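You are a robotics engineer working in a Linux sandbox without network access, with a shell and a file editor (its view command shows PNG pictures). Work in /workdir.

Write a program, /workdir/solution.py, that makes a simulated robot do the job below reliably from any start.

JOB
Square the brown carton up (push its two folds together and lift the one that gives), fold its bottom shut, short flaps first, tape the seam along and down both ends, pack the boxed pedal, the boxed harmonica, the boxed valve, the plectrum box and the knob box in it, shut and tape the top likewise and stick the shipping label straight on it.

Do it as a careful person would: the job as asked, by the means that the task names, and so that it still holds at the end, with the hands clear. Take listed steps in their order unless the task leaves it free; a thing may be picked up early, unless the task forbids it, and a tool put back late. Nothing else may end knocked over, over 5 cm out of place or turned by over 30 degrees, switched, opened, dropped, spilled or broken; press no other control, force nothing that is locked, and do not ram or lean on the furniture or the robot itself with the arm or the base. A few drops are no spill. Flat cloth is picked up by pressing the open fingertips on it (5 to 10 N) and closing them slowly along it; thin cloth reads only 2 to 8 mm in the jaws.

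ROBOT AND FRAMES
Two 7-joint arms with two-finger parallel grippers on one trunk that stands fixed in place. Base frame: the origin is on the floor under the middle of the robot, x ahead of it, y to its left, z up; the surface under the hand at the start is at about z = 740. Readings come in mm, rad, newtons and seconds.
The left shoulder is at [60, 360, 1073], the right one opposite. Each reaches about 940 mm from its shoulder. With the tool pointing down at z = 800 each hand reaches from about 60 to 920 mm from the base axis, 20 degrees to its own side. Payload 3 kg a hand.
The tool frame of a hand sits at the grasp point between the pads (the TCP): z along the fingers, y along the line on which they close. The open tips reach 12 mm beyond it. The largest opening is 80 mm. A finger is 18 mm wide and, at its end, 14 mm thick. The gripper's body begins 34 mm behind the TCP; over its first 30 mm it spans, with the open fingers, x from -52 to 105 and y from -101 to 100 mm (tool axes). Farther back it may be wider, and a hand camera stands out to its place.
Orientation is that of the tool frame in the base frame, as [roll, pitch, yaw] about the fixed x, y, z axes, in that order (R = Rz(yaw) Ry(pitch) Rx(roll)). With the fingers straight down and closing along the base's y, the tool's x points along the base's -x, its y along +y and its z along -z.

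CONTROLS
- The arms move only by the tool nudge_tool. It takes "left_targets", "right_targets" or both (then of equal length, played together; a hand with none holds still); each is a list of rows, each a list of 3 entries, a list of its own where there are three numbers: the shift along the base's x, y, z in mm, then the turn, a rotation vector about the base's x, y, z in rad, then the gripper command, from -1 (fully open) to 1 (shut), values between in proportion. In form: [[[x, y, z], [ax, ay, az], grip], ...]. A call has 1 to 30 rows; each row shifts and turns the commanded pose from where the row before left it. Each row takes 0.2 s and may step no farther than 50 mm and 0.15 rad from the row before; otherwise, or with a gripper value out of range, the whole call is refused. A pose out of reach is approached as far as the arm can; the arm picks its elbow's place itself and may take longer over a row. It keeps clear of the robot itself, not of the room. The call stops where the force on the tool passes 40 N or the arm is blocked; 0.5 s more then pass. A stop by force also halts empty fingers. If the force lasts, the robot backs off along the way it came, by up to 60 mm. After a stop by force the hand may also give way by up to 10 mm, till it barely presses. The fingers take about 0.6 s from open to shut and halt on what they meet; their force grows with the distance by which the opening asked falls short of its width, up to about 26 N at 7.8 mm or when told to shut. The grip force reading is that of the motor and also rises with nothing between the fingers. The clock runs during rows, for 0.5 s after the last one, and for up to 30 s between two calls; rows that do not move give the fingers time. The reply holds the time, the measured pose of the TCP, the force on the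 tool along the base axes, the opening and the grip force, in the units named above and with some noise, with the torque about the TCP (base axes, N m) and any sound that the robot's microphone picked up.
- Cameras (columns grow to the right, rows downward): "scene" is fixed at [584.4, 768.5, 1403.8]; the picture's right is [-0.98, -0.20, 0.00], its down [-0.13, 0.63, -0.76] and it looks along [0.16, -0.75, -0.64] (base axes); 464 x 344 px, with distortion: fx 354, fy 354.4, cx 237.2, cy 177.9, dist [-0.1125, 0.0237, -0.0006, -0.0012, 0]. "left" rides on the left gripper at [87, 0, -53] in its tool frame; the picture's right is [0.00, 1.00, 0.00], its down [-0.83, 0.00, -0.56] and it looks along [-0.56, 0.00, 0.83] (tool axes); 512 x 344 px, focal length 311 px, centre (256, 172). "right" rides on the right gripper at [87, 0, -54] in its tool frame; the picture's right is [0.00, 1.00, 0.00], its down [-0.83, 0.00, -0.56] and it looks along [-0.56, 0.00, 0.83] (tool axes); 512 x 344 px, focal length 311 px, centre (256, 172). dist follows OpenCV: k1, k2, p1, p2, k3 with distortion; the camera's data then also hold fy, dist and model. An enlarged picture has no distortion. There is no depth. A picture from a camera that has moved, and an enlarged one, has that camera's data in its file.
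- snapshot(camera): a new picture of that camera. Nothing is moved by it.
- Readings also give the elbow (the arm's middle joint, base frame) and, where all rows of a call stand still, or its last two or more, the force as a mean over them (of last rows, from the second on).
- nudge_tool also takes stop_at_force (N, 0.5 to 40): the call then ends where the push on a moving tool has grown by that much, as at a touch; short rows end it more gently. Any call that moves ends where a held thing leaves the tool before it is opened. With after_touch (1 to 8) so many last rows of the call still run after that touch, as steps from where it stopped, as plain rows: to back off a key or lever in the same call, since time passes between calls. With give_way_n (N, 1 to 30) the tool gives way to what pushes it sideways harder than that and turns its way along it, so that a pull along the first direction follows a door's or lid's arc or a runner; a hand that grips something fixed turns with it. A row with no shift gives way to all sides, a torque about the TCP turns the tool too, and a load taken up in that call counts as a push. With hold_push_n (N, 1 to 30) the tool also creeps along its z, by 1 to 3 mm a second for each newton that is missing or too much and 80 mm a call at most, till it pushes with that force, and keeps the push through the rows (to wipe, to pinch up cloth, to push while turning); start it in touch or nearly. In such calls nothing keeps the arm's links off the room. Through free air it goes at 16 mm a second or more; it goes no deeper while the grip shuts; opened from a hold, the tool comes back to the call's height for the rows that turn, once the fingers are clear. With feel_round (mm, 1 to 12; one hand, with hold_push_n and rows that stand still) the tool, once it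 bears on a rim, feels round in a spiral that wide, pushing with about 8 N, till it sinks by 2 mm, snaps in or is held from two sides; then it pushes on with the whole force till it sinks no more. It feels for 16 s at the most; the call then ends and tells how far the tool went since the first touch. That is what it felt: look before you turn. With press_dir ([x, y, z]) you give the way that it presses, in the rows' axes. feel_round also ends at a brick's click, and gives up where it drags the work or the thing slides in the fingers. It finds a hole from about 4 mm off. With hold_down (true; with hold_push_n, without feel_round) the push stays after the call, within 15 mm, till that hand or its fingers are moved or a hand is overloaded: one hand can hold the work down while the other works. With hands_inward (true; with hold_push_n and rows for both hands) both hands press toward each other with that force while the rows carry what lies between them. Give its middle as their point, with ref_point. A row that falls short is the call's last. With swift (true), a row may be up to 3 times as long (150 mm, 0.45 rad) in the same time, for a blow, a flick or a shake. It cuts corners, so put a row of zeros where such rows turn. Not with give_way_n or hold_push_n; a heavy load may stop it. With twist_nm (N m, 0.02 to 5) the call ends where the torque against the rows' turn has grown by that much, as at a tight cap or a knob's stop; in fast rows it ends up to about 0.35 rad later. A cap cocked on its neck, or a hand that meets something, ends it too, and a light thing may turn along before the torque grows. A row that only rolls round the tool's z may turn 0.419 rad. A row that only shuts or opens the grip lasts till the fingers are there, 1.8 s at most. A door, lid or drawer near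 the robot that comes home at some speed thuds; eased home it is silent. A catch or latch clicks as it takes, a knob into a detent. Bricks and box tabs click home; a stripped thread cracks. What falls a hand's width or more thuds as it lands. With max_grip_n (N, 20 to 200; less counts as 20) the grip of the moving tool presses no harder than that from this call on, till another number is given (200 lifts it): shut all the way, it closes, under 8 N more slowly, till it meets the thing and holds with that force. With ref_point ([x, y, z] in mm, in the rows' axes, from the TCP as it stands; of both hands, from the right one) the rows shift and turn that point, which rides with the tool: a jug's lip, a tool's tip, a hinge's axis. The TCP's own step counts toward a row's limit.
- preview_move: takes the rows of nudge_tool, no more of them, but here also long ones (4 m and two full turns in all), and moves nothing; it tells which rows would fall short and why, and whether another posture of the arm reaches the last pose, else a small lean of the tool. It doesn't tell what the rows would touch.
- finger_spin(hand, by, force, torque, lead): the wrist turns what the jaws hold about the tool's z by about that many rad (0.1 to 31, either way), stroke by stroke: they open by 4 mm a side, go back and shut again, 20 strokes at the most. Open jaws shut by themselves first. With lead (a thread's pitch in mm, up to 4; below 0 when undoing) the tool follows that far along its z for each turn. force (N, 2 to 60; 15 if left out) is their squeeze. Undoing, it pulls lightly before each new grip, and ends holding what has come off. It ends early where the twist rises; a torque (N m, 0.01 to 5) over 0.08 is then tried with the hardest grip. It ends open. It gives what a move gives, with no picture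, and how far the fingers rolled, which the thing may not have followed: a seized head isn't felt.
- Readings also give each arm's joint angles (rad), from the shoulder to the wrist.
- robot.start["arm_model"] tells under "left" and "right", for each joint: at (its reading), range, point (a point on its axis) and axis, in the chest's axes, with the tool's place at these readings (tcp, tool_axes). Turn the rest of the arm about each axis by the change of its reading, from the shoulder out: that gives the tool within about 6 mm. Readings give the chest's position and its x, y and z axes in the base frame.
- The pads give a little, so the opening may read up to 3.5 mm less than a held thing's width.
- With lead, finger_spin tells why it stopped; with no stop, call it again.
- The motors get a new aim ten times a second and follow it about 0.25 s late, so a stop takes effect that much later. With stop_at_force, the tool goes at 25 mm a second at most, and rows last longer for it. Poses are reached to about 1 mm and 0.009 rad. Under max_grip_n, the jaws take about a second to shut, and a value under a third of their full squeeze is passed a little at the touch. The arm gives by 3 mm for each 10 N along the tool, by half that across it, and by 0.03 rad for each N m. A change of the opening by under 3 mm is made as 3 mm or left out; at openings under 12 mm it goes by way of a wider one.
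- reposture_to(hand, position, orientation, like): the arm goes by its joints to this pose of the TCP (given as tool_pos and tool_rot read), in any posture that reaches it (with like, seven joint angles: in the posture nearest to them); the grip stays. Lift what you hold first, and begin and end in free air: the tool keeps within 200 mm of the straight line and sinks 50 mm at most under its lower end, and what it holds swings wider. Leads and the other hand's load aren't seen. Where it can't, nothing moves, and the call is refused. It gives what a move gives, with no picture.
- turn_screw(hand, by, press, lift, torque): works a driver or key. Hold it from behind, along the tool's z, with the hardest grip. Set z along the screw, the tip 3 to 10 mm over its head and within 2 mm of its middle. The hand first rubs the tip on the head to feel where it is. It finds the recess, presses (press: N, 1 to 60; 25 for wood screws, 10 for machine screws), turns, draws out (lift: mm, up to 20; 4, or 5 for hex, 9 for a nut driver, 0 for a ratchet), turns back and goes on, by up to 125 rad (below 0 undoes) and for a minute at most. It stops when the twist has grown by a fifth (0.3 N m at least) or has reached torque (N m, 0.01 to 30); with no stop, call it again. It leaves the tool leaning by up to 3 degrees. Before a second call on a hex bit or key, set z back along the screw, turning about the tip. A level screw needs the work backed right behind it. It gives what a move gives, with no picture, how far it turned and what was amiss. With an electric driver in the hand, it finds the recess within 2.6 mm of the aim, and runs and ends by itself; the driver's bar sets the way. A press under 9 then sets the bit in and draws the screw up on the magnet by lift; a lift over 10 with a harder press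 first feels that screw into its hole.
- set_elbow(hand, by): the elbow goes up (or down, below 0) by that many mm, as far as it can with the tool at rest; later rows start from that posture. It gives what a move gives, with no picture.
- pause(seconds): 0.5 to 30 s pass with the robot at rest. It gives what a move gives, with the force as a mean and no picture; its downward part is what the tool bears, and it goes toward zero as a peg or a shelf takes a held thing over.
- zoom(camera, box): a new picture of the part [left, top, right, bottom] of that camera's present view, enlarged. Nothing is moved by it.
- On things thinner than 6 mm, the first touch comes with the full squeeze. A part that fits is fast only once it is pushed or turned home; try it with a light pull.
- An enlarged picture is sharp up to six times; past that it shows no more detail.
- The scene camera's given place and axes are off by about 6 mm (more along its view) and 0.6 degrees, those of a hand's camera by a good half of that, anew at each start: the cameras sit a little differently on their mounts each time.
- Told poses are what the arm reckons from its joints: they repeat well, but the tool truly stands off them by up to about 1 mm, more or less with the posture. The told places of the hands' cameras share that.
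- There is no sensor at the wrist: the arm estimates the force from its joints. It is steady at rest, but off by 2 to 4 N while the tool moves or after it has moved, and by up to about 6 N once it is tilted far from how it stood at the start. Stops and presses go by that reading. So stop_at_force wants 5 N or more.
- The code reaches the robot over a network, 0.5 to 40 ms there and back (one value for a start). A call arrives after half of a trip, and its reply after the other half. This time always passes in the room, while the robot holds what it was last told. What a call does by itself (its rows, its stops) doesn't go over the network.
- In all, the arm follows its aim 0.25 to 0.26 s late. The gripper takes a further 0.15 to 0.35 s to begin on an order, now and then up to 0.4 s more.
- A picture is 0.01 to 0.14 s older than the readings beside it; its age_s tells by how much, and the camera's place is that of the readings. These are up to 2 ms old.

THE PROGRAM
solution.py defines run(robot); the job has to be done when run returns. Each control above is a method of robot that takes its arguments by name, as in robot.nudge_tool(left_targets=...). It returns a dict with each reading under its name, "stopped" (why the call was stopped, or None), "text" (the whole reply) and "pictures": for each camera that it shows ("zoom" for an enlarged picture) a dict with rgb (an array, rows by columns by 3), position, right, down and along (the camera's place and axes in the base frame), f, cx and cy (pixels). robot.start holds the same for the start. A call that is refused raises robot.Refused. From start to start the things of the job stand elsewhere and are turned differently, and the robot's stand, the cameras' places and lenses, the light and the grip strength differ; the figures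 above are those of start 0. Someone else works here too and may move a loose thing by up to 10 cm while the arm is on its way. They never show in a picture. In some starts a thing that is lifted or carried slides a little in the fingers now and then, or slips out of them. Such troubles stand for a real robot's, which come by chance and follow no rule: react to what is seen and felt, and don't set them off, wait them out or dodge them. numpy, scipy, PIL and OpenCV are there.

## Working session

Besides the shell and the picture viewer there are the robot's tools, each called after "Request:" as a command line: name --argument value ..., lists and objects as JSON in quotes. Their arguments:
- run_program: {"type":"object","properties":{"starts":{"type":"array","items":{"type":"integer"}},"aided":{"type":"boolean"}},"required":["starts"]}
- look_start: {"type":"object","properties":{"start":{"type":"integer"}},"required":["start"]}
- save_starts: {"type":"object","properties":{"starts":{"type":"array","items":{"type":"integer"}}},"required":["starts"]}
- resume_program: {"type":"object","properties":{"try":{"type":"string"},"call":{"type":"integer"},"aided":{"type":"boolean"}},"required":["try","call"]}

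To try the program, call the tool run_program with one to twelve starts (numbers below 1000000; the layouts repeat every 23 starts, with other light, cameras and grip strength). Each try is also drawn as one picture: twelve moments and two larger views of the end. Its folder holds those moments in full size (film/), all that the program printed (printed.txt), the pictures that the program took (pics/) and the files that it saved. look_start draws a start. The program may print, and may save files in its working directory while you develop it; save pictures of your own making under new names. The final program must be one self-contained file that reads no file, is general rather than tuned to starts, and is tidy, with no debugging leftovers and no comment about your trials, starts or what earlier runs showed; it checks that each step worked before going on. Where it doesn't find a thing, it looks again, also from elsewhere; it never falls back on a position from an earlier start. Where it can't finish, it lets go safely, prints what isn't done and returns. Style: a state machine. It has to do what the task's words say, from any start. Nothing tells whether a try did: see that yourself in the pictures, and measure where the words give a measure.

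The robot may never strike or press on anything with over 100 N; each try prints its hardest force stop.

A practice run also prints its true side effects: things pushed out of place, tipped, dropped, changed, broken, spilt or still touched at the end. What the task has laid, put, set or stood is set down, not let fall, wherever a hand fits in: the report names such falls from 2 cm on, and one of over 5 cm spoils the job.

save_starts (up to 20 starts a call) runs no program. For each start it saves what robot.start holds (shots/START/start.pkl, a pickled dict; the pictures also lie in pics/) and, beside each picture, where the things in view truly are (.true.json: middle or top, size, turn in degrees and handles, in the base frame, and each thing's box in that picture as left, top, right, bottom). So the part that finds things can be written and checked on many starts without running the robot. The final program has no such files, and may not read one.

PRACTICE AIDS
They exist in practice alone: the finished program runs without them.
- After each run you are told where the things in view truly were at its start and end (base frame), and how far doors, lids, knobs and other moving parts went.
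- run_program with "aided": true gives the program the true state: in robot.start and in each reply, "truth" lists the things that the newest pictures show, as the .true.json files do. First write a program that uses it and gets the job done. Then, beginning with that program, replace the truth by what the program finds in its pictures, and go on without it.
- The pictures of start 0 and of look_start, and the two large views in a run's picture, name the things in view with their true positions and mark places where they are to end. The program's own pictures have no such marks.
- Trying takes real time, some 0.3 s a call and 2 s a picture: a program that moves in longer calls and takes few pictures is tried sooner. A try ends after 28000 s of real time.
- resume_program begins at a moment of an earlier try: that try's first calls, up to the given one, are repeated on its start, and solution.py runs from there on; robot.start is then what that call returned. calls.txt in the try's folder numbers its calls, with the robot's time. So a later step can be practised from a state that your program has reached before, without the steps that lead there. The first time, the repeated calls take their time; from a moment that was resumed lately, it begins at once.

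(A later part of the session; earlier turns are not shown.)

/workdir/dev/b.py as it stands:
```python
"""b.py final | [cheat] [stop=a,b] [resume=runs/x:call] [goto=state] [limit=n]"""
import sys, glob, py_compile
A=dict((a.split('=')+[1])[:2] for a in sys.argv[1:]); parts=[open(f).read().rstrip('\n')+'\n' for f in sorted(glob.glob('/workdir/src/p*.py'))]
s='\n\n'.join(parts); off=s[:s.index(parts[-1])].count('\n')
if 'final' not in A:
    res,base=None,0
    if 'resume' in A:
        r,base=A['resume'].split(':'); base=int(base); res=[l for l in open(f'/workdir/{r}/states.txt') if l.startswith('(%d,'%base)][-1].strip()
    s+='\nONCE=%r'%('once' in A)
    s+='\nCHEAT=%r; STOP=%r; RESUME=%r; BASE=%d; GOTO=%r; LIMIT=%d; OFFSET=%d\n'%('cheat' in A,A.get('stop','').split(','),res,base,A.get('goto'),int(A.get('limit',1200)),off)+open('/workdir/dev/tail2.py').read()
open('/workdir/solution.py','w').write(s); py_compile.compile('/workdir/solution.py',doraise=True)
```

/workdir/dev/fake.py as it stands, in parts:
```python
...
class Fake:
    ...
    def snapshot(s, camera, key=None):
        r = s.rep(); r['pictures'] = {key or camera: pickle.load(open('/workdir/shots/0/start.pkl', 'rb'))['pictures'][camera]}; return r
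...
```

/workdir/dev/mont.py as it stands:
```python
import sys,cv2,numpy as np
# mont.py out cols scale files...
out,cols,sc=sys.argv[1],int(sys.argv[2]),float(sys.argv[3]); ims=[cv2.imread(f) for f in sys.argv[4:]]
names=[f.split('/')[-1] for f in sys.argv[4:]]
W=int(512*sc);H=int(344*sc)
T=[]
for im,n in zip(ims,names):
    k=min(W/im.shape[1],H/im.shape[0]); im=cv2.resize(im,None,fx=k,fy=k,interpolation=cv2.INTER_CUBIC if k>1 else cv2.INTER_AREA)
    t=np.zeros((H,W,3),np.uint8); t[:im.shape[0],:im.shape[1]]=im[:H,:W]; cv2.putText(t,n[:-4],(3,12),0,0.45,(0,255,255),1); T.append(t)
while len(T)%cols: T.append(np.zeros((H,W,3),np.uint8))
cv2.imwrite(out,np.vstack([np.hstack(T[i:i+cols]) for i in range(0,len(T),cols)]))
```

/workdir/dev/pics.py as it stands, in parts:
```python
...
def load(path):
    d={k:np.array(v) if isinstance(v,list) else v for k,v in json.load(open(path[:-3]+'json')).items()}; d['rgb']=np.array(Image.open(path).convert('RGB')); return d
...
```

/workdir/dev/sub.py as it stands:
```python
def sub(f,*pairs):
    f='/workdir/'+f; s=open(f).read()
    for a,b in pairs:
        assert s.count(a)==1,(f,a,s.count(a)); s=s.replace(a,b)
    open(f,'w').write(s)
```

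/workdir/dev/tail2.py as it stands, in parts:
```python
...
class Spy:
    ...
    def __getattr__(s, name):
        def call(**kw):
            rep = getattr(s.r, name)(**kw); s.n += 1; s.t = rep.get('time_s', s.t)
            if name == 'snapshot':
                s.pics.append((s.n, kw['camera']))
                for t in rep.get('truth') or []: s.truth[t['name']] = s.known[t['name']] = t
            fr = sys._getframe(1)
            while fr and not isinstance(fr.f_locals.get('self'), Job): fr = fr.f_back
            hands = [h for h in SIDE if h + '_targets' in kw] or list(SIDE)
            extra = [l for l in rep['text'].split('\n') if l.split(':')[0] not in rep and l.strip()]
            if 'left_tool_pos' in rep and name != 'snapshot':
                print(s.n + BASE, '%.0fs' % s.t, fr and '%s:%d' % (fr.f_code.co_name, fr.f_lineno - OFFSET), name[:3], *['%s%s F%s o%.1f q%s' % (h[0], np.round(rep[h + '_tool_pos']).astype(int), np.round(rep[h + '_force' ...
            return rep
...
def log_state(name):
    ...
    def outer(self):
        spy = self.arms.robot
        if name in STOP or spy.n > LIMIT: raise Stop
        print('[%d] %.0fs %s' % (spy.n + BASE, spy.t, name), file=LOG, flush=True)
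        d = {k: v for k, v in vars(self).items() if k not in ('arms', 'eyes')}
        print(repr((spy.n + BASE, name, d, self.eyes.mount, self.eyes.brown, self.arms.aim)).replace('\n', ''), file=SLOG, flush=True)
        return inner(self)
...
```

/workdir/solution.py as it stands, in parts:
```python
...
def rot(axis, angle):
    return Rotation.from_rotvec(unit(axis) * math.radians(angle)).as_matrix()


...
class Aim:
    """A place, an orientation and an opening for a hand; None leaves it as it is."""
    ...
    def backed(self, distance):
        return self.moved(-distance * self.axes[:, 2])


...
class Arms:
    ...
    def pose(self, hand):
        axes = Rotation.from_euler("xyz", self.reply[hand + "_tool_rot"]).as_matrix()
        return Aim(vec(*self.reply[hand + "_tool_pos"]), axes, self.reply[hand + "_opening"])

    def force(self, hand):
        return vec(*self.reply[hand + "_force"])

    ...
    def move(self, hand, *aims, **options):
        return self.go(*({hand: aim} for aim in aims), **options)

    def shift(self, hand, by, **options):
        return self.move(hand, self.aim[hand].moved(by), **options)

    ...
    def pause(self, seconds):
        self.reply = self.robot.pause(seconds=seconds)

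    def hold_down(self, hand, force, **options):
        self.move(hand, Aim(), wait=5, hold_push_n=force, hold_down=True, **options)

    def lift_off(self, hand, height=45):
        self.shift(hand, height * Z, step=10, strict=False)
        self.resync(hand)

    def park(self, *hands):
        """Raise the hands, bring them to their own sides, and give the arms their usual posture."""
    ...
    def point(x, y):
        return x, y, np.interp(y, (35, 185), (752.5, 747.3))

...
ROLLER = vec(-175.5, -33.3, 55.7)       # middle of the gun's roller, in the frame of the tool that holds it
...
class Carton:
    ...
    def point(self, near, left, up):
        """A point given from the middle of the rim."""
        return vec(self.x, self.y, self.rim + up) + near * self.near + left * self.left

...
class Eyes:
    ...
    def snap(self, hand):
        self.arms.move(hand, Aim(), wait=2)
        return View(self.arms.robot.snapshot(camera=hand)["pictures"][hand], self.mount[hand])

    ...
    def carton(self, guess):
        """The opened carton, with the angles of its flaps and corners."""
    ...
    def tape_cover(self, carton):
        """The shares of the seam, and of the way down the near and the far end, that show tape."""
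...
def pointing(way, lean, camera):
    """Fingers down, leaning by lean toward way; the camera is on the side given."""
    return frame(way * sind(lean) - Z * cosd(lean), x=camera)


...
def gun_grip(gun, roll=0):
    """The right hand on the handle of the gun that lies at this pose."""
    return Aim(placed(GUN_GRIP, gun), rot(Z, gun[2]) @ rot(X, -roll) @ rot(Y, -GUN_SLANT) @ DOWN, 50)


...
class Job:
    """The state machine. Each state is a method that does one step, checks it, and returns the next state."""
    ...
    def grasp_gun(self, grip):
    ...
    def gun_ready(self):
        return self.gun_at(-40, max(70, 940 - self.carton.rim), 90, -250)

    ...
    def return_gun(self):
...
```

```bash
cd /workdir; python3 - <<'E'
exec(open('dev/sub.py').read())
sub('dev/b.py',("open('/workdir/solution.py','w')","if 'exp' in A: s+=open(A['exp']).read()\nopen('/workdir/solution.py','w')"))
sub('dev/tail2.py',("'%s%s F%s o%.1f q%s' % (h[0], np.round(rep[h + '_tool_pos']).astype(int), np.round(rep[h + '_force']).astype(int), rep[h + '_opening'],","'%s%s F%s o%.1f g%.0f q%s' % (h[0], np.round(rep[h + '_tool_pos']).astype(int), np.round(rep[h + '_force']).astype(int), rep[h + '_opening'], rep[h + '_finger_force'],"))
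E
cat > dev/x1.py <<'E'

def exp(self):
    arms, gun = self.arms, self.gun_at
    def probe(aim_at, values, normal, tag):
        arms.move("right", aim_at(values[0]), step=4, wait=3); arms.pause(1.0)
        rest = arms.force("right"); out = []
        for v in values[1:]:
            arms.move("right", aim_at(v), wait=1); arms.pause(1.0)
            out.append('%d:%.1f/%.1f' % (v, (arms.force("right") - rest) @ normal, arms.pose("right").opening))
            if arms.pose("right").opening > 23.1 or (arms.force("right") - rest) @ normal > 11: break
        print(tag, ' '.join(out), 'grip', arms.reply["right_finger_force"], flush=True)
        arms.move("right", aim_at(values[0]), step=4)
    for variant in ('plain', 'block'):
        arms.park("left")
        self.gun = self.eyes.gun(self.gun)
        grip = gun_grip(self.gun); self.roller = ROLLER
        if variant == 'plain':
            self.grasp_gun(grip)
        else:
            ahead = rot(Z, self.gun[2]) @ X
            arms.move("right", grip.backed(110), grip.backed(50), step=30)
            arms.move("right", grip, step=5)
            arms.grip("right", 28)
            for k in range(7):
                arms.shift("right", 2 * ahead, wait=2); print('push', k, arms.force("right"))
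            arms.grip("right", 0)
            print('opening', arms.pose("right").opening)
            self.roller = ROLLER - 10 * (grip.axes.T @ ahead)
        self.eyes.snap("right")
        arms.shift("right", 90 * Z, step=15); self.eyes.snap("right"); arms.shift("right", 210 * Z)
        arms.move("right", self.gun_ready())
        self.carton = carton = self.eyes.carton(self.carton)
        arms.move("left", Aim(carton.point(60, 0, 125), pointing(-carton.near, 12, carton.near), 60), Aim(carton.point(60, 0, 72)))
        arms.move("left", Aim(carton.point(60, 0, 17)), Aim(carton.point(60, 0, 9)), step=4)
        arms.hold_down("left", 24)
        arms.move("right", gun(-145, -20, 90, -170), gun(-145, -62, 90, -120), gun(-145, -62, 90))
        for slope in (90, 70):
            arms.move("right", gun(-145, -62, slope))
            probe(lambda near: gun(near, -62, slope), [-133, *range(-127, -100, 2)], -carton.near, variant + str(slope))
            arms.robot.snapshot(camera="scene")
        arms.move("right", gun(-145, -62, 80), gun(-145, 30, 80), gun(-250, 60, 90, -120), step=15)
        print(arms.heard)
        arms.lift_off("left"); arms.park("left")
        self.return_gun()
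        print(self.eyes.tape_cover(self.carton))
Job.exp = exp
E
python3 dev/b.py once resume=runs/062_start10:189 goto=exp exp=dev/x1.py; grep -n "^(189" runs/062_start10/states.txt | cut -c1-200
```

```text
14:(189, 'take_gun', {'flat': array([664.5719, -24.4325,  -0.4212]), 'board': array([733.9175, 302.4667,  12.556 ]), 'gun': array([ 718.3004, -272.4374,    0.0049]), 'gun_place': array([ 718.389 , -27
```

Request:
resume_program --try "runs/062_start10" --call 189 --aided true

```text
start 10: the program crashed; ended at 458 s after 0 calls; force stops 0; side effects: none; picture: runs/063_start10/film.png
truly, at the start (base frame, mm): brown carton middle [655.0, 58.0, 742.0], turned -83.0 degrees; boxed pedal middle [629.0, 279.0, 764.0], turned 103.0 degrees; brown carton inside top [611.0, 52.0, 818.0], turned -83.0 degrees; boxed harmonica middle [707.0, 296.0, 757.0], turned 103.0 degrees; boxed valve middle [775.0, 312.0, 759.0], turned 103.0 degrees; plectrum box middle [853.0, 286.0, 756.0], turned 103.0 degrees; knob box middle [834.0, 368.0, 758.0], turned 103.0 degrees; shipping label middle [688.0, -456.0, 815.0], turned -96.0 degrees; brown carton back bottom flap middle [586.0, -102.0, 751.0], turned to 0.0 degrees (shut 90.0, open 0.0); brown carton back wall middle [674.0, -91.0, 751.0], turned to 178.0 degrees (shut 90.0, open 0.0); red tape gun middle [681.0, -283.0, 769.0], turned 0.0 degrees; goods board middle [736.0, 303.0, 744.0], turned 103.0 degrees; brown carton front bottom flap middle [567.0, 46.0, 742.0], turned to 0.0 degrees (shut 90.0, open 0.0); brown carton back top flap middle [762.0, -80.0, 751.0], turned to 0.0 degrees (shut 90.0, open 0.0); brown carton left bottom flap middle [567.0, 82.0, 748.0], turned to 0.0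 degrees (shut 90.0, open 0.0); brown carton left wall middle [651.0, 92.0, 748.0], turned to 2.0 degrees (shut 90.0, open 0.0)
truly, at the end (base frame, mm): brown carton middle [652.0, -98.0, 866.0], turned -6.0 degrees; boxed pedal middle [629.0, 279.0, 764.0], turned 103.0 degrees; boxed harmonica middle [707.0, 296.0, 757.0], turned 103.0 degrees; boxed valve middle [775.0, 312.0, 759.0], turned 103.0 degrees; plectrum box middle [853.0, 286.0, 756.0], turned 103.0 degrees; knob box middle [834.0, 368.0, 758.0], turned 103.0 degrees; shipping label middle [688.0, -456.0, 815.0], turned -96.0 degrees; brown carton back bottom flap middle [660.0, 30.0, 946.0], turned to 41.7 degrees (shut 90.0, open 0.0); brown carton left bottom flap middle [584.0, -12.0, 914.0], turned to 88.3 degrees (shut 90.0, open 0.0); brown carton front bottom flap middle [655.0, -72.0, 945.0], turned to 44.1 degrees (shut 90.0, open 0.0); brown carton left wall middle [546.0, -10.0, 866.0], turned to 92.0 degrees (shut 90.0, open 0.0); brown carton back wall middle [663.0, 55.0, 866.0], turned to 88.0 degrees (shut 90.0, open 0.0); cress seedling middle [500.0, -670.0, 913.0], turned 80.0 degrees; brown carton right bottom flap middle [730.0, -31.0, 914.0], turned to 89.6 degrees (shut 90.0, open 0.0); brown carton left top flap middle [546.0, -10.0, 782.0], turned to 0.0 degrees (shut 90.0, open 0.0); label feeder middle [714.0, -459.0, 777.0], turned -96.0 degrees
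truly, parts that move: brown carton back bottom flap turns from 90 (shut) to 0 (open) degrees: 0 at the start, -93.2 to 80.2 on the way, 41.7 at the end; brown carton back wall turns from 90 (shut) to 0 (open) degrees: 178 at the start, 45 to 178 on the way, 88 at the end; brown carton front bottom flap turns from 90 (shut) to 0 (open) degrees: 0 at the start, -94.6 to 83 on the way, 44.1 at the end; brown carton back top flap turns from 90 (shut) to 0 (open) degrees: 0 at the start, 0 to 1.1 on the way, 0.7 at the end; brown carton left bottom flap turns from 90 (shut) to 0 (open) degrees: 0 at the start, -0.1 to 144.7 on the way, 88.3 at the end; brown carton left wall turns from 90 (shut) to 0 (open) degrees: 2 at the start, 2 to 135 on the way, 92 at the end; brown carton left top flap turns from 90 (shut) to 0 (open) degrees: 0 at the start, 0 to 0 on the way, 0 at the end; brown carton front top flap turns from 90 (shut) to 0 (open) degrees: 0 at the start, -0.2 to 1.1 on the way, 0.7 at the end
72.4374,    0.0049]), 'gun_place': array([ 718.389 , -272.149 ,    0.0856]), 'label': array([ 689.3167, -455.0951,   -5.5543]), 'edge': np.float64(508.99046723338927), 'left_end': np.float64(440.1315272716634), 'carton': Carton(x=np.float64(656.5082497512009), y=np.float64(-22.011303322289802), yaw=np.float64(-6.4764971401500375), stance='bottom up', flaps=(np.float64(88.50323846127742), np.float64(91.78631837559605), np.float64(41.962587858303486), np.float64(44.38957876491532)), skew=np.float64(-1.7671088647368893)), 'roller': array([-175.5,  -33.3,   55.7]), 'packed': {}, 'held': None, 'places': [], 'to_do': ['tape the bottom', 'turn the carton upright', 'pack the boxed pedal', 'pack the boxed harmonica', 'pack the boxed valve', 'pack the plectrum box', 'pack the knob box',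 'fold the top', 'tape the top', 'stick the label on'], 'recover': <function run.<locals>.recover at 0x7f547062ee80>}, {'left': array([-2.6046,  0.8054,  2.1504,  0.0831,  0.0119,  0.0142]), 'right': array([-0.5283, -0.606 , -3.3393, -0.0401, -0.0046,  0.0089])}, {'left': array([0.2855, 0.3383], dtype=float32), 'right': array([0.2448, 0.3149], dtype=float32)}, {'left': Aim(at=array([ 524.9296,   92.2932, 1129.2727]), axes=array([[-0.7527,  0.6428,  0.1421],       [ 0.6316,  0.766 , -0.1193],       [-0.1856,  0.    , -0.9826]]), opening=80), 'right': Aim(at=array([ 500., -420., 1080.]), axes=array([[-1.,  0.,  0.],       [ 0.,  1.,  0.],       [ 0.,  0., -1.]]), opening=80)})
                                                                                                                                                                                                                                                                                                                                                                                                                                                                                                                                                                                                                                                                                                                                                                                                                                                                                                                                                                                                                                       ^
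SyntaxError: invalid syntax
```

```bash
cd /workdir; python3 - <<'E'
exec(open('dev/sub.py').read())
sub('dev/b.py',("[-1].strip()","[-1].strip(); import re; res=re.sub(r\", 'recover': <[^}]*>\",'',res).replace('float32','np.float32').replace('np.np.','np.')"))
sub('dev/tail2.py',("if k not in ('arms', 'eyes')}","if k not in ('arms', 'eyes', 'recover', 'survey')}"))
E
python3 dev/b.py once resume=runs/062_start10:189 goto=exp exp=dev/x1.py; python3 -c "
import solution as s; print(eval(s.RESUME,vars(s))[1])"
```

```text
take_gun
```

Request:
resume_program --try "runs/062_start10" --call 189 --aided true

```text
start 10: the program ran to its end; ended at 558 s after 64 calls; force stops 0; side effects: order carton back bottom is still touched; order carton front bottom is still touched; order gun is still touched; picture: runs/064_start10/film.png
truly, at the start (base frame, mm): brown carton middle [655.0, 58.0, 742.0], turned -83.0 degrees; boxed pedal middle [629.0, 279.0, 764.0], turned 103.0 degrees; brown carton inside top [611.0, 52.0, 818.0], turned -83.0 degrees; boxed harmonica middle [707.0, 296.0, 757.0], turned 103.0 degrees; boxed valve middle [775.0, 312.0, 759.0], turned 103.0 degrees; plectrum box middle [853.0, 286.0, 756.0], turned 103.0 degrees; knob box middle [834.0, 368.0, 758.0], turned 103.0 degrees; shipping label middle [688.0, -456.0, 815.0], turned -96.0 degrees; brown carton back bottom flap middle [586.0, -102.0, 751.0], turned to 0.0 degrees (shut 90.0, open 0.0); brown carton back wall middle [674.0, -91.0, 751.0], turned to 178.0 degrees (shut 90.0, open 0.0); red tape gun middle [681.0, -283.0, 769.0], turned 0.0 degrees; goods board middle [736.0, 303.0, 744.0], turned 103.0 degrees; brown carton front bottom flap middle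 [567.0, 46.0, 742.0], turned to 0.0 degrees (shut 90.0, open 0.0); brown carton back top flap middle [762.0, -80.0, 751.0], turned to 0.0 degrees (shut 90.0, open 0.0); brown carton left bottom flap middle [567.0, 82.0, 748.0], turned to 0.0 degrees (shut 90.0, open 0.0); brown carton left wall middle [651.0, 92.0, 748.0], turned to 2.0 degrees (shut 90.0, open 0.0)
truly, at the end (base frame, mm): brown carton middle [652.0, -100.0, 866.0], turned -6.0 degrees; boxed pedal middle [629.0, 279.0, 764.0], turned 103.0 degrees; brown carton inside top [660.0, -24.0, 911.0], turned -6.0 degrees; boxed harmonica middle [707.0, 296.0, 757.0], turned 103.0 degrees; boxed valve middle [775.0, 312.0, 759.0], turned 103.0 degrees; plectrum box middle [853.0, 286.0, 756.0], turned 103.0 degrees; knob box middle [834.0, 368.0, 758.0], turned 103.0 degrees; shipping label middle [688.0, -456.0, 815.0], turned -96.0 degrees; brown carton left bottom flap middle [585.0, -14.0, 913.0], turned to 90.0 degrees (shut 90.0, open 0.0); brown carton back bottom flap middle [659.0, 15.0, 917.0], turned to 90.3 degrees (shut 90.0, open 0.0); red tape gun middle [898.0, -122.0, 1111.0], turned 16.0 degrees; brown carton front bottom flap middle [656.0, -62.0, 917.0], turned to 90.3 degrees (shut 90.0, open 0.0); brown carton left wall middle [547.0, -12.0, 866.0], turned to 91.9 degrees (shut 90.0, open 0.0); brown carton back wall middle [663.0, 53.0, 866.0], turned to 88.1 degrees (shut 90.0, open 0.0); brown carton right bottom flap middle [731.0, -33.0, 913.0], turned to 90.1 degrees (shut 90.0, open 0.0); brown carton left top flap middle [547.0, -12.0, 781.0], turned to 0.0 degrees (shut 90.0, open 0.0)
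truly, parts that move: brown carton back bottom flap turns from 90 (shut) to 0 (open) degrees: 0 at the start, 0 to 90.3 on the way, 90.3 at the end; brown carton back wall turns from 90 (shut) to 0 (open) degrees: 178 at the start, 88 to 178 on the way, 88.1 at the end; brown carton front bottom flap turns from 90 (shut) to 0 (open) degrees: 0 at the start, 0 to 90.3 on the way, 90.3 at the end; brown carton back top flap turns from 90 (shut) to 0 (open) degrees: 0 at the start, -0.8 to 0.7 on the way, -0.8 at the end; brown carton left bottom flap turns from 90 (shut) to 0 (open) degrees: 0 at the start, 0 to 90 on the way, 90 at the end; brown carton left wall turns from 90 (shut) to 0 (open) degrees: 2 at the start, 2 to 92 on the way, 91.9 at the end; brown carton right bottom flap turns from 90 (shut) to 0 (open) degrees: 89.6 at the start, 89.6 to 90.1 on the way, 90.1 at the end; brown carton left top flap turns from 90 (shut) to 0 (open) degrees: 0 at the start, 0 to 0 on the way, 0 at the end
plain90 -127:2.4/22.0 -125:2.9/22.0 -123:4.2/22.0 -121:4.2/22.0 -119:4.6/22.4 -117:5.2/22.4 -115:4.3/22.8 -113:4.9/22.8 -111:3.8/23.2 grip 19.8
plain70 -127:6.6/22.0 -125:4.8/22.4 -123:5.6/22.8 -121:6.1/23.2 grip 19.9
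exp: the right hand did not get to its aim
stopped for development
```

```bash
cd /workdir; ls runs | tail -3; sed -E 's/q\[[^]]*\]//g' runs/064_start10/trace.txt | tail -22 | cut -c1-170; ls runs/064_start10/pics; grep -h "grasp_gun" runs/06[12]_start*/trace.txt | wc -l; python3 - <<'E'
import pickle,glob
d=pickle.load(open('shots/10/start.pkl','rb')); print([k for k in d if 'finger' in k or 'grip' in k])
E
```

```text
062_start7
063_start10
064_start10
230 527s exp:899 nud r[ 806  -38 1041] F[ 3 -1 -4] o22.4 g20  
231 529s exp:899 pau l[598 -16 932] F[-7  0 23] o58.4 g0  r[ 806  -38 1041] F[ 3 -1 -4] o22.4 g20  
232 530s exp:899 nud r[ 804  -39 1042] F[ 2 -2 -2] o22.8 g20  
233 531s exp:899 pau l[598 -16 932] F[-7 -1 23] o58.4 g0  r[ 804  -39 1042] F[ 2 -2 -3] o22.8 g20  
234 532s exp:899 nud r[ 802  -38 1042] F[ 3 -2 -2] o22.8 g20  
235 534s exp:899 pau l[598 -16 932] F[-7 -1 23] o58.4 g0  r[ 802  -38 1042] F[ 3 -2 -2] o22.8 g20  
236 535s exp:899 nud r[ 799  -38 1042] F[ 2 -1 -4] o23.2 g20  
237 536s exp:899 pau l[598 -16 932] F[-7 -1 23] o58.4 g0  r[ 799  -38 1042] F[ 2 -1 -4] o23.2 g20  
238 538s exp:899 nud r[ 820  -41 1042] F[-1 -1 -3] o22.0 g20  
240 539s exp:898 nud r[ 768  -35 1041] F[-2  0 -3] o22.0 g20  
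241 541s exp:899 nud r[ 756  -34 1042] F[-2 -1 -2] o22.0 g20  
242 542s exp:899 pau l[598 -16 932] F[-7 -1 23] o58.4 g0  r[ 756  -34 1042] F[-1 -1 -2] o22.0 g20  
243 543s exp:899 nud r[ 751  -33 1042] F[ 6 -1 -6] o22.0 g20  
244 545s exp:899 pau l[598 -16 932] F[-7 -1 23] o58.4 g0  r[ 751  -33 1042] F[ 5 -1 -6] o22.0 g20  
245 546s exp:899 nud r[ 750  -34 1042] F[ 4  0 -5] o22.4 g20  
246 547s exp:899 pau l[598 -16 932] F[-7 -1 23] o58.4 g0  r[ 750  -34 1042] F[ 4 -1 -5] o22.4 g20  
247 548s exp:899 nud r[ 747  -33 1042] F[ 4 -1 -5] o22.8 g20  
248 550s exp:899 pau l[598 -16 932] F[-7 -1 23] o58.4 g0  r[ 747  -33 1042] F[ 4 -1 -4] o22.8 g20  
249 550s exp:899 nud r[ 745  -33 1042] F[ 5 -1 -4] o23.2 g20  
250 552s exp:899 pau l[598 -16 932] F[-7 -1 23] o58.4 g0  r[ 745  -33 1042] F[ 5 -1 -4] o23.2 g20  
251 553s exp:899 nud r[ 756  -33 1041] F[ 1 -2 -4] o22.0 g21  
253 558s exp:901 nud r[ 877 -123 1153] F[ 0  0 -4] o22.0 g20  
228_left.json
228_left.png
232_right.json
232_right.png
235_right.json
235_right.png
240_right.json
240_right.png
243_right.json
243_right.png
249_left.json
249_left.png
252_left.json
252_left.png
281_scene.json
281_scene.png
294_scene.json
294_scene.png
245
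['left_finger_force', 'right_finger_force']
```

```bash
cd /workdir; python3 dev/mont.py tmp/m.png 2 2 runs/064_start10/pics/281_scene.png runs/064_start10/pics/294_scene.png; python3 - <<'E'
exec(open('dev/sub.py').read())
sub('dev/x1.py',("for variant in ('plain', 'block'):","for variant in ('block',):"),
("gun(-145, -62, 80), gun(-145, 30, 80), gun(-250, 60, 90, -120), step=15)","gun(-145, -62, 80), gun(-145, 30, 80), gun(-145, 60, 90, -120), step=15)"),
("            arms.robot.snapshot(camera=\"scene\")\n","            arms.robot.snapshot(camera=\"right\")\n"),
("        print(arms.heard)\n","""        print(arms.heard)
"""))
E
python3 dev/b.py once resume=runs/062_start10:189 goto=exp exp=dev/x1.py
```

```text
(no output)
```

View /workdir/tmp/m.png

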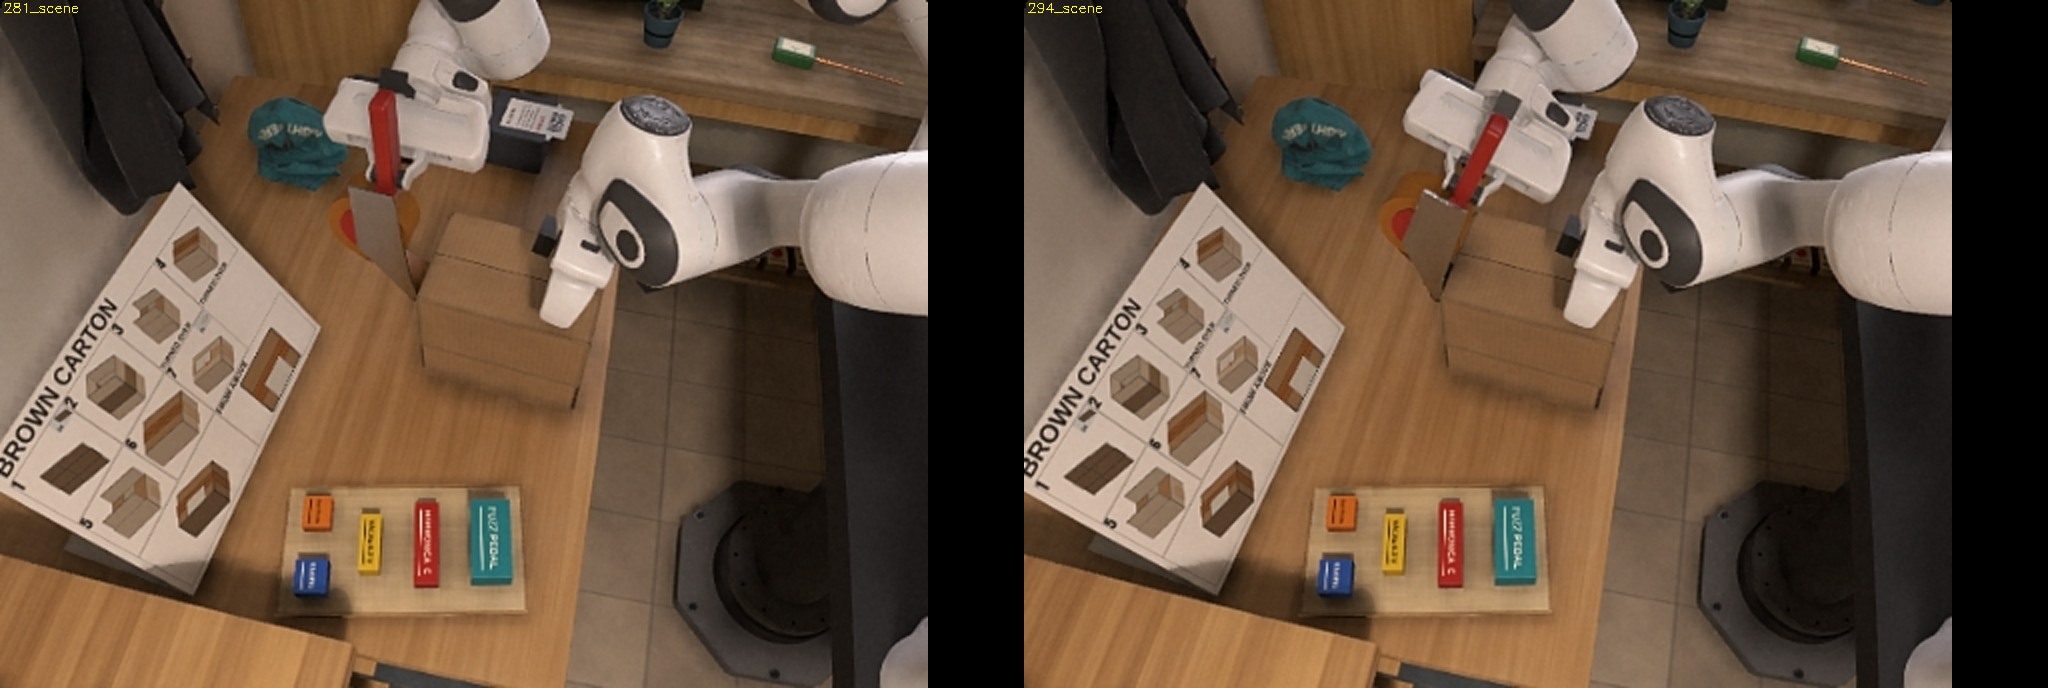

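Request:
resume_program --try "runs/062_start10" --call 189 --aided true

```text
start 10: the program ran to its end; ended at 609 s after 92 calls; force stops 0; side effects: none; picture: runs/065_start10/film.png
truly, at the start (base frame, mm): brown carton middle [655.0, 58.0, 742.0], turned -83.0 degrees; boxed pedal middle [629.0, 279.0, 764.0], turned 103.0 degrees; brown carton inside top [611.0, 52.0, 818.0], turned -83.0 degrees; boxed harmonica middle [707.0, 296.0, 757.0], turned 103.0 degrees; boxed valve middle [775.0, 312.0, 759.0], turned 103.0 degrees; plectrum box middle [853.0, 286.0, 756.0], turned 103.0 degrees; knob box middle [834.0, 368.0, 758.0], turned 103.0 degrees; shipping label middle [688.0, -456.0, 815.0], turned -96.0 degrees; brown carton back bottom flap middle [586.0, -102.0, 751.0], turned to 0.0 degrees (shut 90.0, open 0.0); brown carton back wall middle [674.0, -91.0, 751.0], turned to 178.0 degrees (shut 90.0, open 0.0); red tape gun middle [681.0, -283.0, 769.0], turned 0.0 degrees; goods board middle [736.0, 303.0, 744.0], turned 103.0 degrees; brown carton front bottom flap middle [567.0, 46.0, 742.0], turned to 0.0 degrees (shut 90.0, open 0.0); brown carton back top flap middle [762.0, -80.0, 751.0], turned to 0.0 degrees (shut 90.0, open 0.0); brown carton left bottom flap middle [567.0, 82.0, 748.0], turned to 0.0 degrees (shut 90.0, open 0.0); brown carton left wall middle [651.0, 92.0, 748.0], turned to 2.0 degrees (shut 90.0, open 0.0)
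truly, at the end (base frame, mm): brown carton middle [651.0, -97.0, 866.0], turned -6.0 degrees; boxed pedal middle [629.0, 279.0, 764.0], turned 103.0 degrees; boxed harmonica middle [707.0, 296.0, 757.0], turned 103.0 degrees; boxed valve middle [775.0, 312.0, 759.0], turned 103.0 degrees; plectrum box middle [853.0, 286.0, 756.0], turned 103.0 degrees; knob box middle [834.0, 368.0, 758.0], turned 103.0 degrees; shipping label middle [688.0, -456.0, 815.0], turned -96.0 degrees; cress seedling middle [500.0, -670.0, 913.0], turned 80.0 degrees; label feeder middle [714.0, -459.0, 777.0], turned -96.0 degrees; red tape gun middle [686.0, -283.0, 769.0], turned 0.0 degrees; brown carton front bottom flap middle [655.0, -68.0, 941.0], turned to 51.7 degrees (shut 90.0, open 0.0); moisture meter middle [169.0, -668.0, 873.0], turned 170.0 degrees; goods board middle [736.0, 303.0, 744.0], turned 103.0 degrees; heated propagator warmth selector middle [700.0, -771.0, 894.0], turned to 0.0 degrees (shut 0.0, open 150.0); brown carton back bottom flap middle [661.0, 26.0, 941.0], turned to 52.2 degrees (shut 90.0, open 0.0); brown carton left bottom flap middle [585.0, -11.0, 914.0], turned to 88.3 degrees (shut 90.0, open 0.0)
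truly, parts that move: brown carton back bottom flap turns from 90 (shut) to 0 (open) degrees: 0 at the start, 0 to 90.3 on the way, 52.2 at the end; brown carton back wall turns from 90 (shut) to 0 (open) degrees: 178 at the start, 88 to 178 on the way, 88.5 at the end; brown carton front bottom flap turns from 90 (shut) to 0 (open) degrees: 0 at the start, 0 to 90.3 on the way, 51.7 at the end; brown carton back top flap turns from 90 (shut) to 0 (open) degrees: 0 at the start, -0.1 to 1.1 on the way, 1.1 at the end; brown carton left bottom flap turns from 90 (shut) to 0 (open) degrees: 0 at the start, 0 to 90 on the way, 88.3 at the end; brown carton left wall turns from 90 (shut) to 0 (open) degrees: 2 at the start, 2 to 92 on the way, 91.4 at the end; brown carton right bottom flap turns from 90 (shut) to 0 (open) degrees: 89.6 at the start, 89.6 to 90.1 on the way, 89.7 at the end; brown carton left top flap turns from 90 (shut) to 0 (open) degrees: 0 at the start, 0 to 0 on the way, 0 at the end
push 0 [-0.9 -1.9  0.6]
push 1 [-0.2 -2.3 -0.4]
push 2 [ 0.  -1.4 -0.2]
push 3 [-1.9  0.8 -0.1]
push 4 [-0.6  0.2  0.3]
push 5 [-1.3 -0.1  1. ]
push 6 [ 0.  -0.9  3. ]
opening 22.0
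block90 -127:0.8/22.0 -125:1.4/22.0 -123:1.2/22.0 -121:3.1/22.0 -119:3.7/22.0 -117:5.1/22.4 -115:6.7/22.4 -113:7.5/22.4 -111:6.0/22.8 -109:5.8/23.2 grip 20.5
block70 -127:4.0/22.0 -125:4.9/22.0 -123:6.0/22.4 -121:5.3/22.4 -119:4.5/22.8 -117:5.5/23.2 grip 20.5

(0.0, 0.0, 0.0)
Not done: tape the bottom, turn the carton upright, pack the boxed pedal, pack the boxed harmonica, pack the boxed valve, pack the plectrum box, pack the knob box, fold the top, tape the top, stick the label on
```

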